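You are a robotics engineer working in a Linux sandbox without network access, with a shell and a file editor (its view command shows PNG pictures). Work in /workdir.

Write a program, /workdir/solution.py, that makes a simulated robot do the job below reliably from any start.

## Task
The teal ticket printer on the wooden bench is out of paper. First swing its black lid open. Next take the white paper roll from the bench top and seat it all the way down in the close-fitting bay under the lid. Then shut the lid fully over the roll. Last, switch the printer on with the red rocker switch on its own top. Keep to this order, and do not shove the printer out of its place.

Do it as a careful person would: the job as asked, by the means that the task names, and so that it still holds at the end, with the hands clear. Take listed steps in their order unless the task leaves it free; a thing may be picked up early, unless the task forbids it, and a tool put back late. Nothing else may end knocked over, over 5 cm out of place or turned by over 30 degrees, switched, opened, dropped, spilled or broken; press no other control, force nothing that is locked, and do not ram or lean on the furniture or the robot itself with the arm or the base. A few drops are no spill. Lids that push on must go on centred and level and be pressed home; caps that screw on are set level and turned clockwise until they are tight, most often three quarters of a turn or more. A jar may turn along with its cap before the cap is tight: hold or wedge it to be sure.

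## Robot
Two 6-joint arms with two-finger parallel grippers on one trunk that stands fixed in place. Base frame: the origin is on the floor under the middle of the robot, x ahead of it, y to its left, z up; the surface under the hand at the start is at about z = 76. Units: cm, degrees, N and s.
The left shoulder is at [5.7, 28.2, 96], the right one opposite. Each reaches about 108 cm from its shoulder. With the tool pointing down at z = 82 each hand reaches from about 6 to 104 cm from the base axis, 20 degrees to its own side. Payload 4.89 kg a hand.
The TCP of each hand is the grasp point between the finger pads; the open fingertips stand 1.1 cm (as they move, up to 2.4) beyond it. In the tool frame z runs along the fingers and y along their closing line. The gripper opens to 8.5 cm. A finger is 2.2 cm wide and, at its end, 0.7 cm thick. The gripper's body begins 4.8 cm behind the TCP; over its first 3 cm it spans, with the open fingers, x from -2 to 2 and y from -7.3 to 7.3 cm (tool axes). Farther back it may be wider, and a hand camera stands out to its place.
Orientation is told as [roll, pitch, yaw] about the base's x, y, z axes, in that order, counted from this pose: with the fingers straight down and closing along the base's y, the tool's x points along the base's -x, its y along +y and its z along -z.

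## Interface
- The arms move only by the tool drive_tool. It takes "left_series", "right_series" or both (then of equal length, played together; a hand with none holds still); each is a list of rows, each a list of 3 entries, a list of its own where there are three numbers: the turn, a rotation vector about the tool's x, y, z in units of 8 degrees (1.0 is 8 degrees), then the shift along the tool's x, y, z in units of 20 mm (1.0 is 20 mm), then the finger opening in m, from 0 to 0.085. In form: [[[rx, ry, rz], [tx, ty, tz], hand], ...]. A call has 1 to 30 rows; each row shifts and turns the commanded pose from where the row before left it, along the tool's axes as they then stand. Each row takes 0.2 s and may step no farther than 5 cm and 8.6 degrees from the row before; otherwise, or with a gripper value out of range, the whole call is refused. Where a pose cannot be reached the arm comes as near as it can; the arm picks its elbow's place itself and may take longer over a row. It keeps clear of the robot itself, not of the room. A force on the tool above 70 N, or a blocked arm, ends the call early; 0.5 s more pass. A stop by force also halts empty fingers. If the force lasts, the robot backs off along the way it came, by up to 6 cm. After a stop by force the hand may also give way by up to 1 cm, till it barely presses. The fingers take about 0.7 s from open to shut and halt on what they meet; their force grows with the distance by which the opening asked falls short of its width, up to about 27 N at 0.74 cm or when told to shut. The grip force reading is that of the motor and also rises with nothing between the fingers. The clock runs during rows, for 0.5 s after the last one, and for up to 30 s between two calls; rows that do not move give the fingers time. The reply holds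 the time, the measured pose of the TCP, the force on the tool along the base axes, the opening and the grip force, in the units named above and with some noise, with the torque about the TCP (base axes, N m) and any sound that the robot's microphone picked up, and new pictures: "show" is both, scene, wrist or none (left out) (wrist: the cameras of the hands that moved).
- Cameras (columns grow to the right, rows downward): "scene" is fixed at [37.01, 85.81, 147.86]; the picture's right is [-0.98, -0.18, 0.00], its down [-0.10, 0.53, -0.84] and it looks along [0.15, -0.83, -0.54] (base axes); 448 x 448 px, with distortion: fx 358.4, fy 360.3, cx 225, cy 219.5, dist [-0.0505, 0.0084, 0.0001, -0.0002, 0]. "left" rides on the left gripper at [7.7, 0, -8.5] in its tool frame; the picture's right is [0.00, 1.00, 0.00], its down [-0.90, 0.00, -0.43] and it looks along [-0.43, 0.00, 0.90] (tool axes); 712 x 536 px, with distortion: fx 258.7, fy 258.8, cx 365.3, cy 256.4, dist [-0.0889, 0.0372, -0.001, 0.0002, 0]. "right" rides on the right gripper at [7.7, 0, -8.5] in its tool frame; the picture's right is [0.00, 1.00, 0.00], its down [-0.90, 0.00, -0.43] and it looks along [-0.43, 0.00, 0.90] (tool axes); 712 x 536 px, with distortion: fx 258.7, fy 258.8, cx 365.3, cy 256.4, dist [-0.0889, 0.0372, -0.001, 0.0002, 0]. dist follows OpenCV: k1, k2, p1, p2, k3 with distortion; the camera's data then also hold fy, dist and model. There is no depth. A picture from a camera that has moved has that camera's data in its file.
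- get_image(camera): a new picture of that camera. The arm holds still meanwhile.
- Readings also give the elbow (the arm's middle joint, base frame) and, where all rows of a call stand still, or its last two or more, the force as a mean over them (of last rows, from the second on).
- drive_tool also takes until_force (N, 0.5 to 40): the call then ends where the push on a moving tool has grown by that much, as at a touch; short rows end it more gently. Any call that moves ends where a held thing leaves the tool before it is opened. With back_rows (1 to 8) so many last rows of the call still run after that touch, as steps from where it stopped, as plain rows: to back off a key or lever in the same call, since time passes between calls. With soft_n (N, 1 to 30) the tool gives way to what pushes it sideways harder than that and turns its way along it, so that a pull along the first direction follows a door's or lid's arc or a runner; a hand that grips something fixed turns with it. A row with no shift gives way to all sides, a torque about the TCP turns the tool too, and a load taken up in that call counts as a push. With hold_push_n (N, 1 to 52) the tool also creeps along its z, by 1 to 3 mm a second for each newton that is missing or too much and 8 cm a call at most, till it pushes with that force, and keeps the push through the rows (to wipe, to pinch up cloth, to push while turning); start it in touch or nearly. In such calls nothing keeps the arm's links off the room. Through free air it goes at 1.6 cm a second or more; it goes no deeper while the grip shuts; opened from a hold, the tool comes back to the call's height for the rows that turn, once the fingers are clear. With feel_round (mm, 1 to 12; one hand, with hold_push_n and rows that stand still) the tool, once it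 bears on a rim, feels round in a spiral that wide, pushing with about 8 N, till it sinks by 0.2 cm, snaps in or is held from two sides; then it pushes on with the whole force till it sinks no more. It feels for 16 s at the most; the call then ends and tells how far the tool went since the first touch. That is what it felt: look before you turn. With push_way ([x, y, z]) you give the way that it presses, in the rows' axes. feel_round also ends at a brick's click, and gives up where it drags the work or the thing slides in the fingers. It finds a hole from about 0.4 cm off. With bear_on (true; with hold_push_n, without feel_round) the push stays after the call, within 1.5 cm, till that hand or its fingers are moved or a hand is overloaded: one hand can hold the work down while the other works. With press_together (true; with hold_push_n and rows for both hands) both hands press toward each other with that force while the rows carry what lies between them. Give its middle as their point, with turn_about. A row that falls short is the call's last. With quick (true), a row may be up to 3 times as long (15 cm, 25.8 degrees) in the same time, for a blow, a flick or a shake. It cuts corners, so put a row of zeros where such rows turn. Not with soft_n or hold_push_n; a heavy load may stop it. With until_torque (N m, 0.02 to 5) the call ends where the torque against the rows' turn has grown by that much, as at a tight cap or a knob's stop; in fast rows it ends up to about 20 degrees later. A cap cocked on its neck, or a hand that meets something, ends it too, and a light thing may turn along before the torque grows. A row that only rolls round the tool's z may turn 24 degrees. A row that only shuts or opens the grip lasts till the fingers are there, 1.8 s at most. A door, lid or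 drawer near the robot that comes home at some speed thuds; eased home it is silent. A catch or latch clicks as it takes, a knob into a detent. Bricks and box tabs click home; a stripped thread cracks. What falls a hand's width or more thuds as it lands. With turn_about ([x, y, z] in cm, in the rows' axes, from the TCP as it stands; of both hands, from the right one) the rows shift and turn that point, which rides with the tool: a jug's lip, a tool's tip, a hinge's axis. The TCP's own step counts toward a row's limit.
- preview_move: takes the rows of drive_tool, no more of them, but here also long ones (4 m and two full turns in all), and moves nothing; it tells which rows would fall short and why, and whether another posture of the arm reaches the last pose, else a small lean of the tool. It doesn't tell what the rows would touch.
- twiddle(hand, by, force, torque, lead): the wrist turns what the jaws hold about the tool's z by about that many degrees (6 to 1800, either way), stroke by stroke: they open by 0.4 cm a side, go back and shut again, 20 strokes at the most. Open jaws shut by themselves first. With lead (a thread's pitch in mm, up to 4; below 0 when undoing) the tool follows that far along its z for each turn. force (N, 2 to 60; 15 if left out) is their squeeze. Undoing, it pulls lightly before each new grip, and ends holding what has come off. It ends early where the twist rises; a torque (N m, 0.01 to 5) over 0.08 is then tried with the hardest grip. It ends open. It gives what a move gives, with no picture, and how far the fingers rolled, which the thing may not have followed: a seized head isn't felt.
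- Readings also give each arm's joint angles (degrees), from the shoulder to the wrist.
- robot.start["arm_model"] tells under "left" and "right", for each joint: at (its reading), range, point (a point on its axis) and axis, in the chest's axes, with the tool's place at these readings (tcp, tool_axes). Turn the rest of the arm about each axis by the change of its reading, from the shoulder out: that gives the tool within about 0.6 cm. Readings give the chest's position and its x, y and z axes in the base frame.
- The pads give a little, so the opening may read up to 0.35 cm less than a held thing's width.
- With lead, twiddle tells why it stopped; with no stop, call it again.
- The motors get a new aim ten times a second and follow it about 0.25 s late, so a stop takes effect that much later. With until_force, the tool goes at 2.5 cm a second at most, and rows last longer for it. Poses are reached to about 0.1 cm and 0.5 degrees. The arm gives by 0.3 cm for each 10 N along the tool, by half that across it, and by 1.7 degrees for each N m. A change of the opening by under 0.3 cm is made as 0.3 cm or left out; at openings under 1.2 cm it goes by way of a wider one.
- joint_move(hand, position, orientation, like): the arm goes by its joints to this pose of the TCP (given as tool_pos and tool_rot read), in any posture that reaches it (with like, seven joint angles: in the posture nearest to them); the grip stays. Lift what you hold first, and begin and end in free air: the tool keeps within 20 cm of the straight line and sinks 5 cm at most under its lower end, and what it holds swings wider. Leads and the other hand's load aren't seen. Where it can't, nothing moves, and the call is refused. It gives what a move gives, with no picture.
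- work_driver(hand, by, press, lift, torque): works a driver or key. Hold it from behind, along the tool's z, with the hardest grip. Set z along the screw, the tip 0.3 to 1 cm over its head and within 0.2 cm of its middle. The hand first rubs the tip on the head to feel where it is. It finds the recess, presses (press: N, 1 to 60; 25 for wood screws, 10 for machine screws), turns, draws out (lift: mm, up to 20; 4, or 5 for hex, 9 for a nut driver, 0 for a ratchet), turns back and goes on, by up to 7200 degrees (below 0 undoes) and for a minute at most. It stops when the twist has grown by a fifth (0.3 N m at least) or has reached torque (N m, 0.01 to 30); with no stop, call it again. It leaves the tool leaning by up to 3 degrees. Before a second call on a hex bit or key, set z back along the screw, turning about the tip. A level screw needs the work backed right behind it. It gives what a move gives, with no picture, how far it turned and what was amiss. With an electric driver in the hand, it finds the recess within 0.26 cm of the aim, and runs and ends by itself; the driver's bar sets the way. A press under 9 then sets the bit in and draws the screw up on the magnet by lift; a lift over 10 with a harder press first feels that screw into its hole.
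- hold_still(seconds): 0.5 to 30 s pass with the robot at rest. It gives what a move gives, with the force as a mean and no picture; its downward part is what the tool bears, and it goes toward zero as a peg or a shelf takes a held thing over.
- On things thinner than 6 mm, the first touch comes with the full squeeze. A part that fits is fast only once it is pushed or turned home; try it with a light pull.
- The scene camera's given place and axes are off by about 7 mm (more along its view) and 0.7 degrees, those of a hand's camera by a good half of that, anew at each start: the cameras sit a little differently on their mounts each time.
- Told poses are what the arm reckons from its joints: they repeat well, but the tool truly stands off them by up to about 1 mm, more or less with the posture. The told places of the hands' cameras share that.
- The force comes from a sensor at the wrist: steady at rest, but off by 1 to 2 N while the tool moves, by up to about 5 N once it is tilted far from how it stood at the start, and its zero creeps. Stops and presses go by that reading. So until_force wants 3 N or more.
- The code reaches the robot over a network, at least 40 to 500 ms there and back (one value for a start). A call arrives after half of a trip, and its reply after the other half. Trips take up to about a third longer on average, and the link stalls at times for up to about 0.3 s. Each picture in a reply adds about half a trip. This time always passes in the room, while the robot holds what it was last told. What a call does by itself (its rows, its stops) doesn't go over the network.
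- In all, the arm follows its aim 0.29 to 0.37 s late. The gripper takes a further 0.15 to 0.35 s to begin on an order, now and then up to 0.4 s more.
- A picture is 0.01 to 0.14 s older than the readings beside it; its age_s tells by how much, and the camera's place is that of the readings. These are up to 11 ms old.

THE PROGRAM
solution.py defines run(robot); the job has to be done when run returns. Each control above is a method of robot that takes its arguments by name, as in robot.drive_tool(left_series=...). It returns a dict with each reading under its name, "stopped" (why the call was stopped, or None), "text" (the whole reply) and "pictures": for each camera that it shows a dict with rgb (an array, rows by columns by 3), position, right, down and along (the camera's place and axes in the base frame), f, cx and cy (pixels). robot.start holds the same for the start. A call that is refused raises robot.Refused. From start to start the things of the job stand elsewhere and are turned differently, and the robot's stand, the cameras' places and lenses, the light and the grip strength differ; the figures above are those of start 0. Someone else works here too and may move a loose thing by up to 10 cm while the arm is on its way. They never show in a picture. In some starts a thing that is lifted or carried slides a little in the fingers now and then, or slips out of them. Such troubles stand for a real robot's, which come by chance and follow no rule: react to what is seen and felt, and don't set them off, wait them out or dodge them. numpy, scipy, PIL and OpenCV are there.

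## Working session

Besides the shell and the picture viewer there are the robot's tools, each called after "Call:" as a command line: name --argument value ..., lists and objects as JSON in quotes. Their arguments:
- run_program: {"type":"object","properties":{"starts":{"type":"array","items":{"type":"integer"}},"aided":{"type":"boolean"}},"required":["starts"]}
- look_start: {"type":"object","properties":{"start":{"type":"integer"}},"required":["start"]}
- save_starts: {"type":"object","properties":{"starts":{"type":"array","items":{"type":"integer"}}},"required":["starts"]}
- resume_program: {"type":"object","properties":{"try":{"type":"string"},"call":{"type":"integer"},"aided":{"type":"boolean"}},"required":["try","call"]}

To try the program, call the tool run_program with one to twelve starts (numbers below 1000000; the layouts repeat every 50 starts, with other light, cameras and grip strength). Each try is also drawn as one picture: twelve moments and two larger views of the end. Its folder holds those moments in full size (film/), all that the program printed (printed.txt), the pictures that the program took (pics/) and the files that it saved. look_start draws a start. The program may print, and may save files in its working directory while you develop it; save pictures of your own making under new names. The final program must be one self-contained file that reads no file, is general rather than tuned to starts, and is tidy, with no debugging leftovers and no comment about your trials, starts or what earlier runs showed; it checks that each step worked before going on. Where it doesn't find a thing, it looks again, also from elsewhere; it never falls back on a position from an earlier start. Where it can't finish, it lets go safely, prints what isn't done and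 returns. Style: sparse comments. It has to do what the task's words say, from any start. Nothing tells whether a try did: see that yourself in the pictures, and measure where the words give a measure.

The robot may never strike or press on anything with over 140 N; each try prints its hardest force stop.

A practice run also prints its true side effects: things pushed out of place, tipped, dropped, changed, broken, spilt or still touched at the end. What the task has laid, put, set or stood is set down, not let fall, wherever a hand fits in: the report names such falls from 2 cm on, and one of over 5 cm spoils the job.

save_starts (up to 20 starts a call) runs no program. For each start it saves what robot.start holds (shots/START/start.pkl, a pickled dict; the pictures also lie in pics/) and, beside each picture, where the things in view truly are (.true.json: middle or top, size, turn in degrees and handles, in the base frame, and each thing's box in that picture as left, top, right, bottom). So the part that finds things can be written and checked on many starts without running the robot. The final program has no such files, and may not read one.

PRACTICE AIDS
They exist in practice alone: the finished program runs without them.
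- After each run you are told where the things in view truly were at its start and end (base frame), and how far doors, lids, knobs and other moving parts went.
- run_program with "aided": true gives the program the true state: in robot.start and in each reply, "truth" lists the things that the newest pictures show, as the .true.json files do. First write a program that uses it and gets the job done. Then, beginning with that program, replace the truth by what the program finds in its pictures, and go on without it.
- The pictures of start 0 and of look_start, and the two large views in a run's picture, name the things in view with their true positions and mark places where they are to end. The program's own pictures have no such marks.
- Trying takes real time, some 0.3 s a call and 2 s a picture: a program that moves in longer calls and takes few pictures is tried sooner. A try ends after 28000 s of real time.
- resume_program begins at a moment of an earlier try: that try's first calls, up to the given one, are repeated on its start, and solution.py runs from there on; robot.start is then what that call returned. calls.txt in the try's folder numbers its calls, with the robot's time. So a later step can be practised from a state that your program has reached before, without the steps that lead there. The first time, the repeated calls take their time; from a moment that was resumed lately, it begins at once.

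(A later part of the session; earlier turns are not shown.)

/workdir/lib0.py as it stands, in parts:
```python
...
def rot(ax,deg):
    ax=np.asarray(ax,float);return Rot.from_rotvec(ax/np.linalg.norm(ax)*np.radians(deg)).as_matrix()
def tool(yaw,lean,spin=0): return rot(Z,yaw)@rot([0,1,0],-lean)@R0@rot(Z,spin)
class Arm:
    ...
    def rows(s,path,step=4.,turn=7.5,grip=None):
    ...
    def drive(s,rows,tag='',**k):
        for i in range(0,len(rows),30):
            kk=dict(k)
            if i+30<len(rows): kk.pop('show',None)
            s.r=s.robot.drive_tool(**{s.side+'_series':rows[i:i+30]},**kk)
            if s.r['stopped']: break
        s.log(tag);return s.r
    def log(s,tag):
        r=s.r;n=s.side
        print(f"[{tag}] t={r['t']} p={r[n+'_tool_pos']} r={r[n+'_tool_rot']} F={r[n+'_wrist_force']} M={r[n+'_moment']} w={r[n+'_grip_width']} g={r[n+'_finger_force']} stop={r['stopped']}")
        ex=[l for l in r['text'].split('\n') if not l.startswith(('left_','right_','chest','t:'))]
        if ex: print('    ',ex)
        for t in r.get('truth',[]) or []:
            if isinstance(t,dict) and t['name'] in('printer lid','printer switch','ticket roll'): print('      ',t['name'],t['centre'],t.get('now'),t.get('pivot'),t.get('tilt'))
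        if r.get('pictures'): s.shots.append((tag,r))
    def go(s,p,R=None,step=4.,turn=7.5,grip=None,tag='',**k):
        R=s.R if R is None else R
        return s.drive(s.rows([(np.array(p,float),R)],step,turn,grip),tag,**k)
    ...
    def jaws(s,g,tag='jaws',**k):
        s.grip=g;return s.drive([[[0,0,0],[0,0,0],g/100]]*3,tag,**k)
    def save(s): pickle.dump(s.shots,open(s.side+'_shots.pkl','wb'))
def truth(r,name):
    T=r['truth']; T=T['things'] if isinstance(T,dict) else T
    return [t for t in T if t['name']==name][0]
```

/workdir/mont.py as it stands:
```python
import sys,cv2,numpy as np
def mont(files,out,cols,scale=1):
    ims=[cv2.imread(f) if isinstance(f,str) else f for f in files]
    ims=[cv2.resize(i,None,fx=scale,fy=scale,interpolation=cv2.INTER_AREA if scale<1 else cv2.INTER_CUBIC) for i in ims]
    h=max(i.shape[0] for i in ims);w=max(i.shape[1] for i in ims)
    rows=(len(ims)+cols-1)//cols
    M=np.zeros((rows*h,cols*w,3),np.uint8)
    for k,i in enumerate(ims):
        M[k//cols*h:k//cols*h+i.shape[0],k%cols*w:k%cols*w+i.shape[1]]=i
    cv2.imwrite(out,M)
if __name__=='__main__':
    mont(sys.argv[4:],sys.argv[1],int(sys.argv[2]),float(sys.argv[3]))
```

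View /workdir/v/a.png

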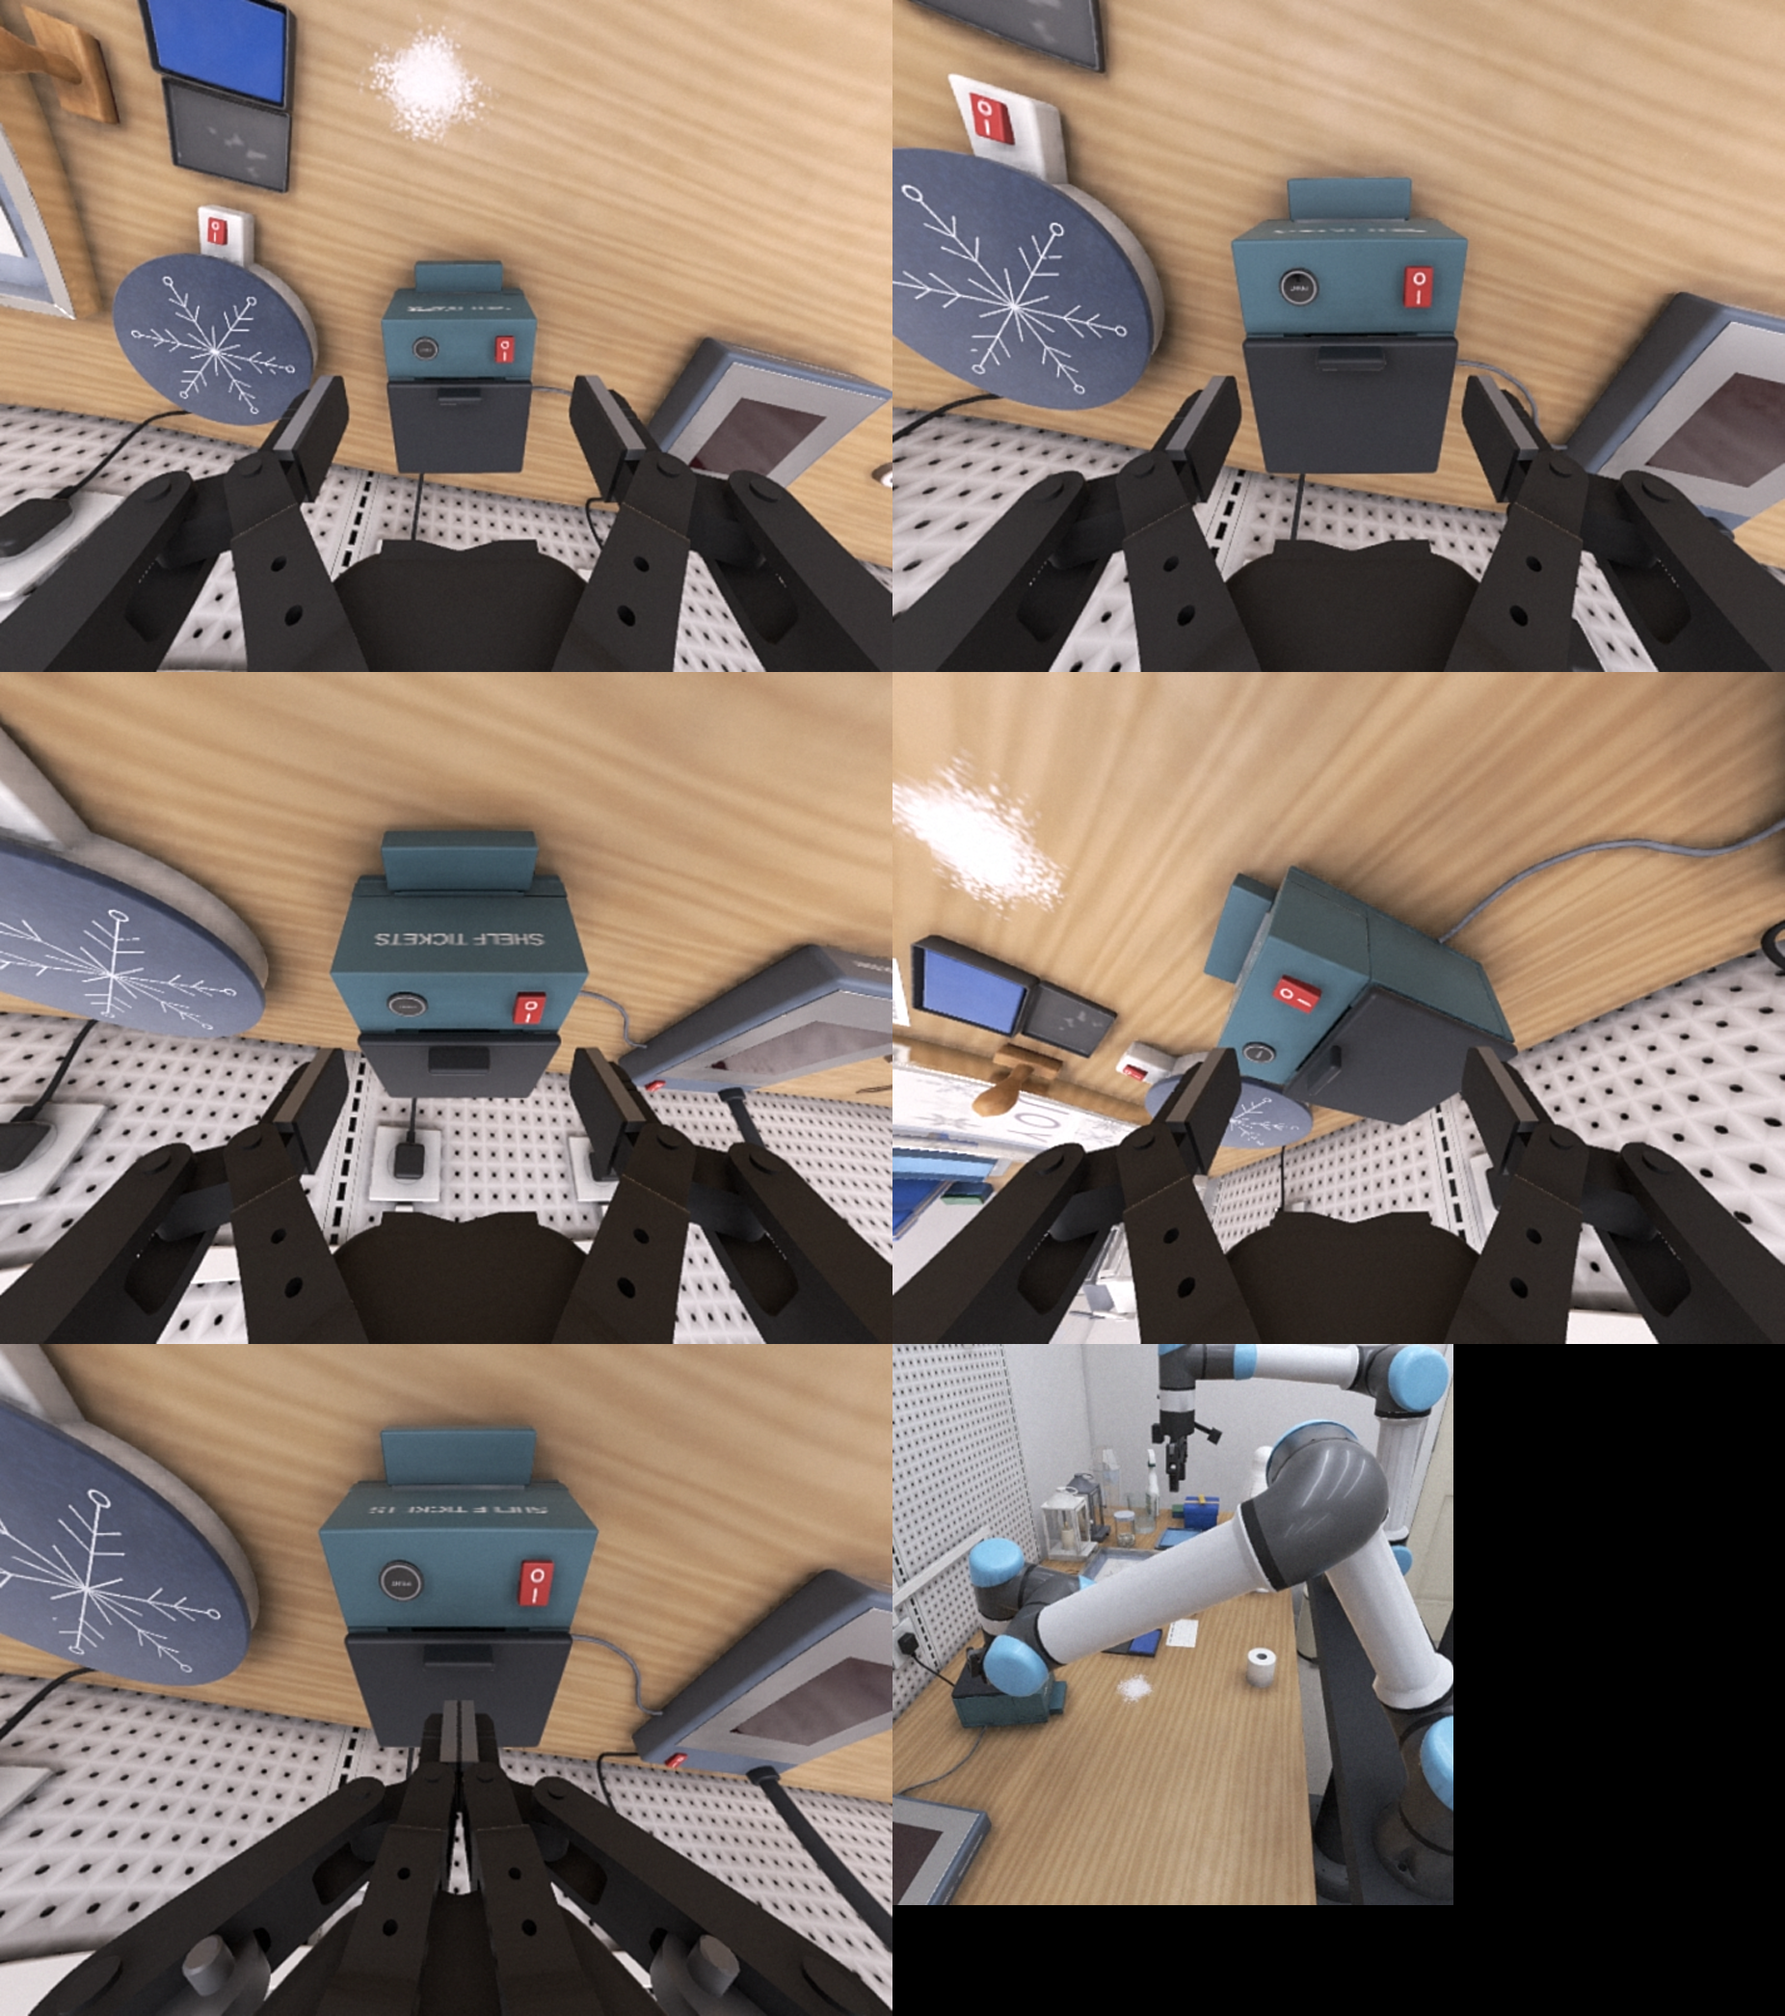

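```bash
cd /workdir; cat > cam.py <<'E'
import numpy as np,cv2,json,pickle
class Cam:
    def __init__(s,d,rgb=None):
        s.rgb=d.get('rgb',rgb); s.pos=np.array(d['position'],float)
        s.A=np.array([d['right'],d['down'],d['along']],float)
        s.K=np.array([[d['f'],0,d['cx']],[0,d.get('fy',d['f']),d['cy']],[0,0,1.]]); s.dist=np.array(d.get('dist',[0]*5),float)
    def proj(s,P):
        c=(np.asarray(P,float).reshape(-1,3)-s.pos)@s.A.T
        return cv2.projectPoints(c,np.zeros(3),np.zeros(3),s.K,s.dist)[0].reshape(-1,2)
    def rays(s,px):
        n=cv2.undistortPointsIter(np.asarray(px,float).reshape(-1,1,2),s.K,s.dist,None,None,(3,30,1e-6)).reshape(-1,2)
        return np.c_[n,np.ones(len(n))]@s.A
    def onz(s,px,z):
        d=s.rays(px);return s.pos+d*((z-s.pos[2])/d[:,2])[:,None]
def load(png):
    return Cam(json.load(open(png[:-4]+'.json')),cv2.imread(png)[...,::-1].copy())
def frame(piv,yaw):
    a=np.radians(yaw);B=np.array([[np.cos(a),np.sin(a),0],[-np.sin(a),np.cos(a),0],[0,0,1]])
    return lambda q:np.array(piv)+np.asarray(q,float)@B
def box(x0,x1,y0,y1,z0,z1):
    E=[]
    for y in(y0,y1):
        for z in(z0,z1):E.append([(x0,y,z),(x1,y,z)])
    for x in(x0,x1):
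        for z in(z0,z1):E.append([(x,y0,z),(x,y1,z)])
        for y in(y0,y1):E.append([(x,y,z0),(x,y,z1)])
    return E
def overlay(c,edges,P,centre,half=100,k=5,gamma=.7):
    cx,cy=c.proj(P(centre))[0].round().astype(int)
    im=cv2.copyMakeBorder(c.rgb[...,::-1],400,400,400,400,cv2.BORDER_CONSTANT)[cy+400-half:cy+400+half,cx+400-half:cx+400+half]
    im=(255*(im/255.)**gamma).astype(np.uint8)
    im=cv2.resize(im,None,fx=k,fy=k,interpolation=cv2.INTER_CUBIC)
    for a,b in edges:
        q=c.proj(P(np.linspace(a,b,12)))
        q=(q-[cx-half,cy-half]+.5)*k-.5
        cv2.polylines(im,[(q*16).astype(np.int32)],False,(0,255,255),1,cv2.LINE_AA,4)
    return im
E
python3 - <<'E'
from cam import *
from mont import mont
P=frame((94.75,21.22,85.4),15)
E=box(-18.5,0,-6.8,6.8,-9.4,-.6)+box(-12.4,0,-6.8,6.8,-.5,.5)+box(-11.9,-11.1,-2,2,.5,2.5)+box(-16.3,-14.1,3.25,4.75,-.6,0)
ims=[overlay(load(f'runs/003_start0/pics/00{i}_left.png'),E,P,(-12,0,0),120,4) for i in (2,3,4,5)]
mont(ims,'v/a.png',2,1)
E
```

```text
(no output)
```

View /workdir/v/a.png

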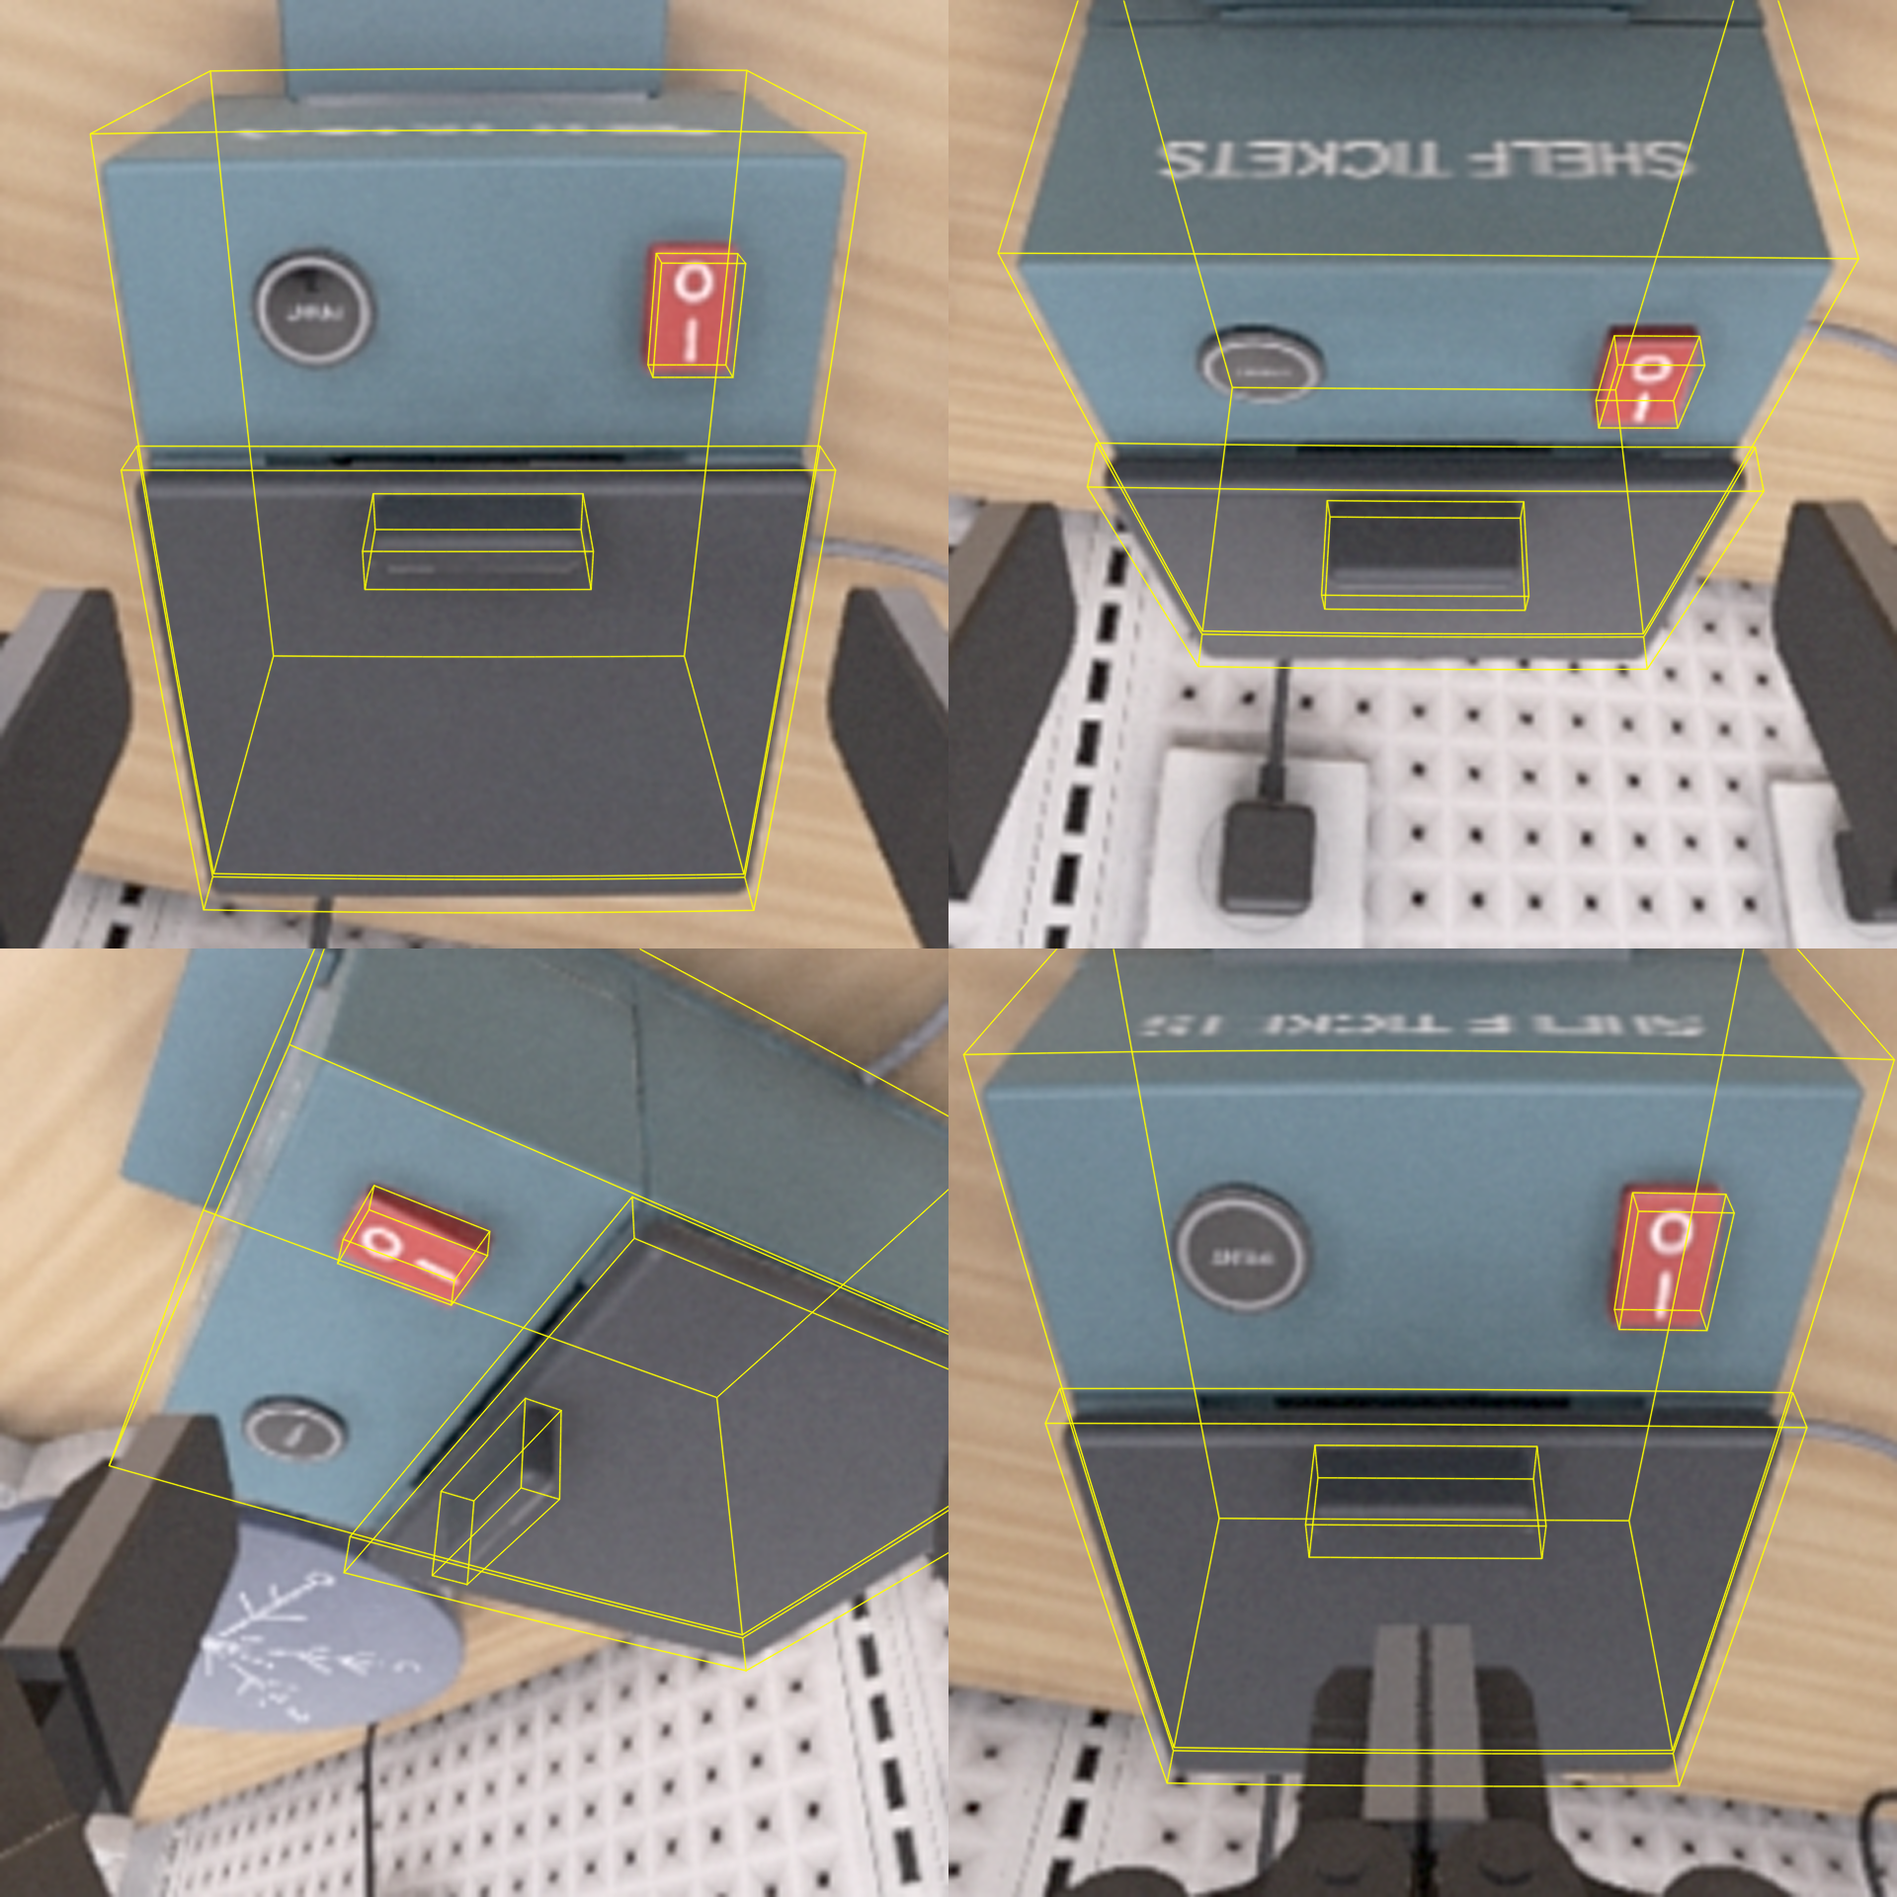

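```bash
cd /workdir; cat > main.py <<'E'
def run(robot):
    l=truth(robot.start,'printer lid');piv=np.array(l['pivot']);v=np.array(l['axis']);v/=np.linalg.norm(v);u=np.cross(v,Z)
    yaw=np.degrees(np.arctan2(u[1],u[0]))
    P=lambda a,b,c: piv+a*u+b*v+c*Z
    def lid(phi,a,b,c): return piv+rot(v,phi)@(a*u+b*v+c*Z)
    L=Arm(robot,'left')
    def pose(phi,lean,back=0):
        R=tool(yaw,lean); return lid(phi,-11.5,0,1.7)-R@[0.1,0,1.4+back],R
    L.go(*pose(0,40,8),grip=6,show='both',tag='a')
    L.go(*pose(0,40),step=1,until_force=5,show='both',tag='b')
    L.jaws(0,show='both')
    for phi in [2,5,10,20,30,40,50]:
        L.go(*pose(phi,40-phi*.5),step=.5,turn=2,tag=f'phi{phi}',show='both' if phi in(5,30,50) else 'none')
    L.jaws(6,show='both')
    L.go(*pose(50,15,3),tag='back',show='both')
    L.go(P(-20,0,12),tool(yaw,20),tag='look',show='both')
    L.save()
E
cat lib0.py main.py > solution.py
```

```text
(no output)
```

Call:
run_program --starts '[0]' --aided true

```text
start 0: the program ran to its end; ended at 26 s after 13 calls; force stops 0; side effects: none; picture: runs/004_start0/film.png
truly, at the start (base frame, cm): printer lid middle [88.8, 19.6, 85.4], turned to -0.0 degrees (shut 0.0, open 100.0); ticket roll middle [31.5, 1.1, 79.4], turned 11.0 degrees; printer switch middle [79.0, 21.1, 85.0], turned to 9.0 degrees (shut 9.0, open -9.0); rubber stamp middle [67.0, -19.5, 79.9], turned 0.0 degrees; stock card middle [52.5, -15.0, 76.0], turned -87.0 degrees; ink pad middle [65.0, -8.0, 76.8], turned -90.0 degrees
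truly, at the end (base frame, cm): printer lid middle [89.1, 19.8, 85.4], turned to -0.0 degrees (shut 0.0, open 100.0); ticket roll middle [31.5, 1.1, 79.4], turned 11.0 degrees; printer switch middle [79.3, 21.5, 85.0], turned to 9.0 degrees (shut 9.0, open -9.0); print key middle [81.1, 14.7, 84.9], slid to -0.0 (shut 0.0, open 0.2); ticket printer middle [84.9, 18.8, 80.4], turned -76.0 degrees; turntable switch middle [76.9, -8.0, 78.8], turned to 9.0 degrees (shut 9.0, open -9.0); ticket printer cord middle [102.6, 18.1, 80.8]; turntable plate middle [90.0, -8.0, 80.0], turned to -0.0 degrees (shut 0.0, open 360.0); ticket printer plug middle [108.8, 18.5, 90.0], turned -90.0 degrees; data cable middle [90.4, 37.4, 76.5]; display turntable middle [87.5, -8.0, 77.7], turned -90.0 degrees; ink pad middle [65.0, -8.0, 76.8], turned -90.0 degrees; rubber stamp middle [67.0, -19.5, 79.9], turned 0.0 degrees; stock card middle [52.5, -15.0, 76.0], turned -87.0 degrees
truly, parts that move: printer lid turns from 0 (shut) to 100 (open) degrees: -0 at the start, -0 to 0.1 on the way, -0 at the end; printer switch turns from 9 (shut) to -9 (open) degrees: 9 at the start, 9 to 9 on the way, 9 at the end; print key slides from 0 (shut) to 2 (open) mm: -0 at the start, -0 to -0 on the way, -0 at the end; turntable switch turns from 9 (shut) to -9 (open) degrees: 9 at the start, 9 to 9 on the way, 9 at the end; turntable plate turns from 0 (shut) to 360 (open) degrees: -0 at the start, -0 to -0 on the way, -0 at the end; price checker switch turns from 9 (shut) to -9 (open) degrees: 9 at the start, 9 to 9 on the way, 9 at the end
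[190.0, -150.0]"]
       printer lid [89.7, 19.8, 88.2] 0.1 [95.6, 21.4, 87.1] None
       ticket roll [31.5, 1.1, 79.4] None None 0
       printer switch [80.0, 21.3, 89.3] 9.0 [80.0, 21.3, 89.2] None
[phi30] t=16.4 p=[85.54, 18.75, 93.97] r=[0.0, -24.9, 14.7] F=[-0.6, -1.6, -13.1] M=[0.28, 0.15, 0.04] w=4.0 g=26.9 stop=None
     ["left joints allow a turn about the tool's z of: [190.0, -150.0]"]
       printer lid [90.5, 20.0, 89.6] 0.1 [96.3, 21.5, 87.9] None
       ticket roll [31.5, 1.1, 79.4] None None 0
       printer switch [81.0, 21.7, 91.5] 9.0 [81.0, 21.7, 91.4] None
[phi40] t=19.0 p=[87.04, 19.09, 95.48] r=[0.0, -20.4, 15.0] F=[-1.1, -0.9, -14.3] M=[0.26, 0.16, -0.04] w=4.0 g=26.5 stop=None
     ["left joints allow a turn about the tool's z of: [190.0, -150.0]"]
       printer lid [91.6, 20.3, 90.6] 0.1 [97.2, 21.8, 88.5] None
       ticket roll [31.5, 1.1, 79.4] None None 0
       printer switch [82.3, 22.0, 93.3] 9.0 [82.2, 22.0, 93.2] None
[phi50] t=20.7 p=[88.66, 19.55, 96.72] r=[-0.1, -14.7, 15.0] F=[-1.9, -0.8, -14.0] M=[0.32, -0.03, -0.07] w=4.0 g=26.7 stop=None
     ["left joints allow a turn about the tool's z of: [190.0, -150.0]"]
       printer lid [92.8, 20.6, 91.4] 0.1 [98.2, 22.1, 88.7] None
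       ticket roll [31.5, 1.1, 79.4] None None 0
       printer switch [83.7, 22.4, 94.9] 9.0 [83.7, 22.3, 94.8] None
[jaws] t=22.9 p=[88.6, 19.53, 96.75] r=[-0.1, -14.8, 15.1] F=[0.7, -1.7, -0.9] M=[0.22, 0.05, 0.05] w=6.04 g=0.1 stop=None
     ["left joints allow a turn about the tool's z of: [190.0, -150.0]"]
       printer lid [89.1, 19.8, 85.4] -0.0 [95.1, 21.4, 85.4] None
       ticket roll [31.5, 1.1, 79.4] None None 0
       printer switch [79.3, 21.5, 85.0] 9.0 [79.4, 21.5, 84.9] None
[back] t=24.0 p=[87.97, 19.36, 99.49] r=[-0.1, -14.7, 15.1] F=[0.3, -1.1, -1.4] M=[0.14, -0.02, 0.02] w=6.04 g=0.0 stop=None
     ["left joints allow a turn about the tool's z of: [190.0, -150.0]"]
       printer lid [89.1, 19.8, 85.4] -0.0 [95.1, 21.4, 85.4] None
       ticket roll [31.5, 1.1, 79.4] None None 0
       printer switch [79.3, 21.5, 85.0] 9.0 [79.4, 21.5, 84.9] None
[look] t=25.6 p=[75.44, 16.02, 97.45] r=[0.0, -20.4, 14.9] F=[0.5, -1.7, -0.8] M=[0.21, 0.01, 0.08] w=6.08 g=0.1 stop=None
     ["left joints allow a turn about the tool's z of: [200.0, -140.0]"]
       printer lid [89.1, 19.8, 85.4] -0.0 [95.1, 21.4, 85.4] None
       ticket roll [31.5, 1.1, 79.4] None None 0
       printer switch [79.3, 21.5, 85.0] 9.0 [79.4, 21.5, 84.9] None
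```

```bash
cd /workdir; sed -i "s/if not l.startswith(('left_','right_','chest','t:'))/if not l.startswith(('left_','right_','chest','t:','left joints','right joints'))/" lib0.py; grep -v "joints allow\|roll" runs/004_start0/printed.txt
```

```text
[a] t=2.7 p=[77.95, 16.72, 94.41] r=[0.1, -39.9, 15.0] F=[-0.3, -3.3, -0.6] M=[0.29, -0.13, 0.27] w=6.04 g=0.0 stop=None
       printer lid [88.8, 19.6, 85.4] -0.0 [94.8, 21.2, 85.4] None
       printer switch [79.0, 21.1, 85.0] 9.0 [79.1, 21.1, 84.9] None
[b] t=6.7 p=[82.91, 17.93, 88.24] r=[0.1, -40.1, 15.0] F=[0.7, -2.4, -0.4] M=[0.2, -0.01, 0.22] w=6.04 g=0.1 stop=None
       printer lid [88.8, 19.6, 85.4] -0.0 [94.8, 21.2, 85.4] None
       printer switch [79.0, 21.1, 85.0] 9.0 [79.1, 21.1, 84.9] None
[jaws] t=9.1 p=[82.89, 18.0, 88.34] r=[0.0, -40.2, 15.0] F=[0.4, -1.0, 1.7] M=[-0.11, -0.27, -0.31] w=4.0 g=26.8 stop=None
       printer lid [88.8, 19.6, 85.4] -0.0 [94.8, 21.2, 85.4] None
       printer switch [79.0, 21.1, 85.0] 9.0 [79.1, 21.1, 84.9] None
[phi2] t=10.2 p=[82.93, 18.0, 88.36] r=[0.1, -39.2, 15.0] F=[-2.9, -2.8, -4.0] M=[-0.14, -0.16, 0.14] w=4.0 g=26.5 stop=None
       printer lid [88.8, 19.6, 85.5] 0.0 [94.8, 21.2, 85.4] None
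       printer switch [79.1, 21.1, 85.0] 9.0 [79.1, 21.1, 84.9] None
[phi5] t=11.5 p=[83.19, 18.15, 89.44] r=[-0.4, -36.7, 15.1] F=[-0.2, -2.8, -12.0] M=[0.23, 0.13, 0.2] w=4.0 g=26.3 stop=None
       printer lid [89.0, 19.6, 86.3] 0.1 [94.9, 21.2, 86.0] None
       printer switch [79.2, 21.2, 86.1] 9.0 [79.2, 21.2, 86.0] None
[phi10] t=12.8 p=[83.41, 18.13, 90.25] r=[0.0, -35.6, 14.8] F=[-0.2, -3.6, -13.0] M=[0.36, 0.07, 0.26] w=4.0 g=26.9 stop=None
       printer lid [89.1, 19.6, 86.9] 0.1 [95.1, 21.2, 86.4] None
       printer switch [79.3, 21.2, 87.1] 9.0 [79.3, 21.2, 87.0] None
[phi20] t=14.5 p=[84.34, 18.33, 92.12] r=[0.0, -29.9, 15.4] F=[0.1, -1.2, -13.5] M=[0.2, 0.04, 0.06] w=4.0 g=26.6 stop=None
       printer lid [89.7, 19.8, 88.2] 0.1 [95.6, 21.4, 87.1] None
       printer switch [80.0, 21.3, 89.3] 9.0 [80.0, 21.3, 89.2] None
[phi30] t=16.4 p=[85.54, 18.75, 93.97] r=[0.0, -24.9, 14.7] F=[-0.6, -1.6, -13.1] M=[0.28, 0.15, 0.04] w=4.0 g=26.9 stop=None
       printer lid [90.5, 20.0, 89.6] 0.1 [96.3, 21.5, 87.9] None
       printer switch [81.0, 21.7, 91.5] 9.0 [81.0, 21.7, 91.4] None
[phi40] t=19.0 p=[87.04, 19.09, 95.48] r=[0.0, -20.4, 15.0] F=[-1.1, -0.9, -14.3] M=[0.26, 0.16, -0.04] w=4.0 g=26.5 stop=None
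       printer lid [91.6, 20.3, 90.6] 0.1 [97.2, 21.8, 88.5] None
       printer switch [82.3, 22.0, 93.3] 9.0 [82.2, 22.0, 93.2] None
[phi50] t=20.7 p=[88.66, 19.55, 96.72] r=[-0.1, -14.7, 15.0] F=[-1.9, -0.8, -14.0] M=[0.32, -0.03, -0.07] w=4.0 g=26.7 stop=None
       printer lid [92.8, 20.6, 91.4] 0.1 [98.2, 22.1, 88.7] None
       printer switch [83.7, 22.4, 94.9] 9.0 [83.7, 22.3, 94.8] None
[jaws] t=22.9 p=[88.6, 19.53, 96.75] r=[-0.1, -14.8, 15.1] F=[0.7, -1.7, -0.9] M=[0.22, 0.05, 0.05] w=6.04 g=0.1 stop=None
       printer lid [89.1, 19.8, 85.4] -0.0 [95.1, 21.4, 85.4] None
       printer switch [79.3, 21.5, 85.0] 9.0 [79.4, 21.5, 84.9] None
[back] t=24.0 p=[87.97, 19.36, 99.49] r=[-0.1, -14.7, 15.1] F=[0.3, -1.1, -1.4] M=[0.14, -0.02, 0.02] w=6.04 g=0.0 stop=None
       printer lid [89.1, 19.8, 85.4] -0.0 [95.1, 21.4, 85.4] None
       printer switch [79.3, 21.5, 85.0] 9.0 [79.4, 21.5, 84.9] None
[look] t=25.6 p=[75.44, 16.02, 97.45] r=[0.0, -20.4, 14.9] F=[0.5, -1.7, -0.8] M=[0.21, 0.01, 0.08] w=6.08 g=0.1 stop=None
       printer lid [89.1, 19.8, 85.4] -0.0 [95.1, 21.4, 85.4] None
       printer switch [79.3, 21.5, 85.0] 9.0 [79.4, 21.5, 84.9] None
```

View /workdir/runs/004_start0/film.png

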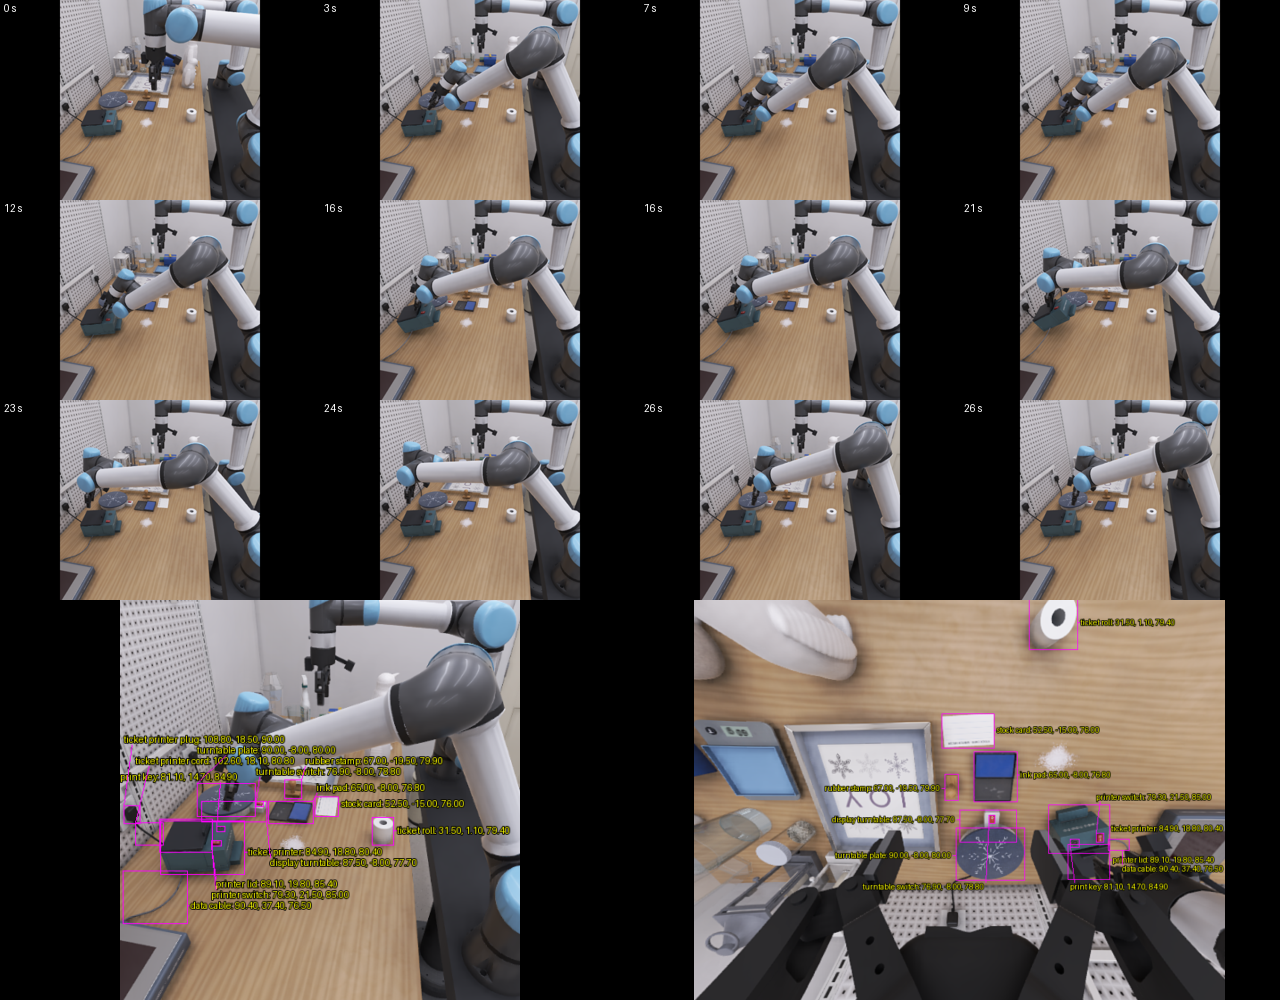

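```bash
cd /workdir; cat > main.py <<'E'
def run(robot):
    l=truth(robot.start,'printer lid');piv=np.array(l['pivot']);v=np.array(l['axis']);v/=np.linalg.norm(v);u=np.cross(v,Z)
    yaw=np.degrees(np.arctan2(u[1],u[0]))
    P=lambda a,b,c: piv+a*u+b*v+c*Z
    def lid(phi,a,b,c): return piv+rot(v,phi)@(a*u+b*v+c*Z)
    L=Arm(robot,'left');Rt=Arm(robot,'right')
    def pose(phi,lean,back=0):
        R=tool(yaw,lean,180); return lid(phi,-11.5,0,1.6)-R@[-0.0,0,1.4+back],R
    L.go(P(-22,5,20),tool(yaw,10,90),grip=6)
    L.go(*pose(0,10,8),grip=6,show='both',tag='a')
    L.go(*pose(0,10),step=1,until_force=5,show='both',tag='b')
    RR=tool(yaw+40,55)
    tip=lambda h: P(-16,0.3,-.6+h)-RR@[1.1,0,2.4]
    Rt.go(tip(2)-10*RR[:,2],RR,grip=0,tag='r0',show='both')
    print(robot.preview_move(right_series=Rt.rows([(tip(1),RR)],1))['text'][:400])
    Rt.go(tip(1),RR,step=2,tag='r1',show='both')
    Rt.go(tip(-1),RR,step=.3,until_force=4,tag='r2',show='both')
    Rt.drive([[[0,0,0],[0,0,0],0]]*10,tag='press',hold_push_n=20,push_way=[float(x) for x in RR.T@-Z],bear_on=True,show='both')
    L.jaws(0,show='both');Rt.r=L.r;Rt.log('R')
    for phi in [2,4,6,8,10,12]:
        L.go(*pose(phi,10),step=.2,turn=2,tag=f'phi{phi}',show='wrist');Rt.r=L.r;Rt.log('R')
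    L.save()
E
cat lib0.py main.py > solution.py
```

```text
(no output)
```

Call:
run_program --starts '[0]' --aided true

```text
start 0: the program ran to its end; ended at 30 s after 15 calls; force stops 0; side effects: ticket printer is still touched; printer lid is still touched; picture: runs/005_start0/film.png
truly, at the start (base frame, cm): printer lid middle [88.8, 19.6, 85.4], turned to -0.0 degrees (shut 0.0, open 100.0); ticket roll middle [31.5, 1.1, 79.4], turned 11.0 degrees; printer switch middle [79.0, 21.1, 85.0], turned to 9.0 degrees (shut 9.0, open -9.0); rubber stamp middle [67.0, -19.5, 79.9], turned 0.0 degrees; stock card middle [52.5, -15.0, 76.0], turned -87.0 degrees; ink pad middle [65.0, -8.0, 76.8], turned -90.0 degrees
truly, at the end (base frame, cm): printer lid middle [88.9, 19.6, 86.7], turned to 11.7 degrees (shut 0.0, open 100.0); ticket roll middle [31.5, 1.1, 79.4], turned 11.0 degrees; printer switch middle [79.0, 21.1, 85.0], turned to 9.0 degrees (shut 9.0, open -9.0); print key middle [80.9, 14.3, 84.9], slid to -0.0 (shut 0.0, open 0.2); ticket printer middle [84.6, 18.5, 80.4], turned -75.0 degrees; ticket printer cord middle [102.4, 18.0, 80.9]; ticket printer plug middle [108.8, 18.5, 90.0], turned -90.0 degrees; data cable middle [90.4, 37.3, 76.5]; turntable switch middle [76.9, -8.0, 78.8], turned to 9.0 degrees (shut 9.0, open -9.0); turntable plate middle [90.0, -8.0, 80.0], turned to -0.0 degrees (shut 0.0, open 360.0); display turntable middle [87.5, -8.0, 77.7], turned -90.0 degrees; ink pad middle [65.0, -8.0, 76.8], turned -90.0 degrees; price checker switch middle [99.2, 50.5, 80.7], turned to 9.0 degrees (shut 9.0, open -9.0); rubber stamp middle [67.0, -19.5, 79.9], turned 0.0 degrees; price checker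 middle [88.5, 59.7, 99.5], turned -90.0 degrees; stock card middle [52.5, -15.0, 76.0], turned -87.0 degrees
truly, parts that move: printer lid turns from 0 (shut) to 100 (open) degrees: -0 at the start, -0 to 11.7 on the way, 11.7 at the end; printer switch turns from 9 (shut) to -9 (open) degrees: 9 at the start, 9 to 9 on the way, 9 at the end; print key slides from 0 (shut) to 2 (open) mm: -0 at the start, -0 to -0 on the way, -0 at the end; turntable switch turns from 9 (shut) to -9 (open) degrees: 9 at the start, 9 to 9 on the way, 9 at the end; turntable plate turns from 0 (shut) to 360 (open) degrees: -0 at the start, -0 to -0 on the way, -0 at the end; price checker switch turns from 9 (shut) to -9 (open) degrees: 9 at the start, 9 to 9 on the way, 9 at the end
0, 21.1, 85.0] 9.0 [79.1, 21.1, 84.9] None
[phi6] t=26.4 p=[83.53, 18.17, 89.59] r=[0.2, 9.6, -164.9] F=[-15.7, -3.4, 2.3] M=[-0.09, 0.13, 0.09] w=4.0 g=27.1 stop=None
       printer lid [88.8, 19.6, 86.1] 6.0 [94.8, 21.2, 85.4] None
       ticket roll [31.5, 1.1, 79.4] None None 0
       printer switch [79.0, 21.1, 85.0] 9.0 [79.1, 21.1, 84.9] None
[R] t=26.4 p=[78.5, 16.2, 87.05] r=[-0.9, -56.4, 55.6] F=[0.5, -2.1, 18.6] M=[0.52, -0.53, 0.05] w=0.0 g=17.4 stop=None
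       printer lid [88.8, 19.6, 86.1] 6.0 [94.8, 21.2, 85.4] None
       ticket roll [31.5, 1.1, 79.4] None None 0
       printer switch [79.0, 21.1, 85.0] 9.0 [79.1, 21.1, 84.9] None
[phi8] t=27.7 p=[83.64, 18.21, 89.99] r=[-0.1, 9.6, -164.9] F=[-20.0, -3.8, 2.2] M=[0.0, 0.28, 0.13] w=4.0 g=26.6 stop=None
       printer lid [88.9, 19.6, 86.3] 7.9 [94.8, 21.2, 85.4] None
       ticket roll [31.5, 1.1, 79.4] None None 0
       printer switch [79.0, 21.1, 85.0] 9.0 [79.1, 21.1, 84.9] None
[R] t=27.7 p=[78.5, 16.2, 87.05] r=[-0.9, -56.4, 55.6] F=[0.8, -1.9, 18.8] M=[0.5, -0.52, 0.03] w=0.0 g=17.0 stop=None
       printer lid [88.9, 19.6, 86.3] 7.9 [94.8, 21.2, 85.4] None
       ticket roll [31.5, 1.1, 79.4] None None 0
       printer switch [79.0, 21.1, 85.0] 9.0 [79.1, 21.1, 84.9] None
[phi10] t=29.1 p=[83.86, 18.28, 90.45] r=[-0.1, 10.1, -164.9] F=[-20.6, -3.4, 3.9] M=[-0.02, 0.39, 0.06] w=4.0 g=27.1 stop=None
       printer lid [88.9, 19.6, 86.6] 10.5 [94.8, 21.2, 85.4] None
       ticket roll [31.5, 1.1, 79.4] None None 0
       printer switch [79.0, 21.1, 85.0] 9.0 [79.1, 21.1, 84.9] None
[R] t=29.1 p=[78.5, 16.2, 87.05] r=[-0.9, -56.4, 55.6] F=[0.9, -2.0, 18.9] M=[0.51, -0.51, 0.02] w=0.0 g=17.2 stop=None
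       printer lid [88.9, 19.6, 86.6] 10.5 [94.8, 21.2, 85.4] None
       ticket roll [31.5, 1.1, 79.4] None None 0
       printer switch [79.0, 21.1, 85.0] 9.0 [79.1, 21.1, 84.9] None
[phi12] t=30.3 p=[83.95, 18.28, 90.67] r=[-0.1, 9.9, -165.3] F=[-21.2, -3.5, 4.3] M=[-0.06, 0.43, 0.19] w=4.0 g=26.4 stop=None
       printer lid [88.9, 19.6, 86.7] 11.7 [94.8, 21.2, 85.4] None
       ticket roll [31.5, 1.1, 79.4] None None 0
       printer switch [79.0, 21.1, 85.0] 9.0 [79.1, 21.1, 84.9] None
[R] t=30.3 p=[78.5, 16.2, 87.05] r=[-0.9, -56.4, 55.6] F=[0.9, -1.8, 18.9] M=[0.49, -0.5, 0.0] w=0.0 g=16.2 stop=None
       printer lid [88.9, 19.6, 86.7] 11.7 [94.8, 21.2, 85.4] None
       ticket roll [31.5, 1.1, 79.4] None None 0
       printer switch [79.0, 21.1, 85.0] 9.0 [79.1, 21.1, 84.9] None
```

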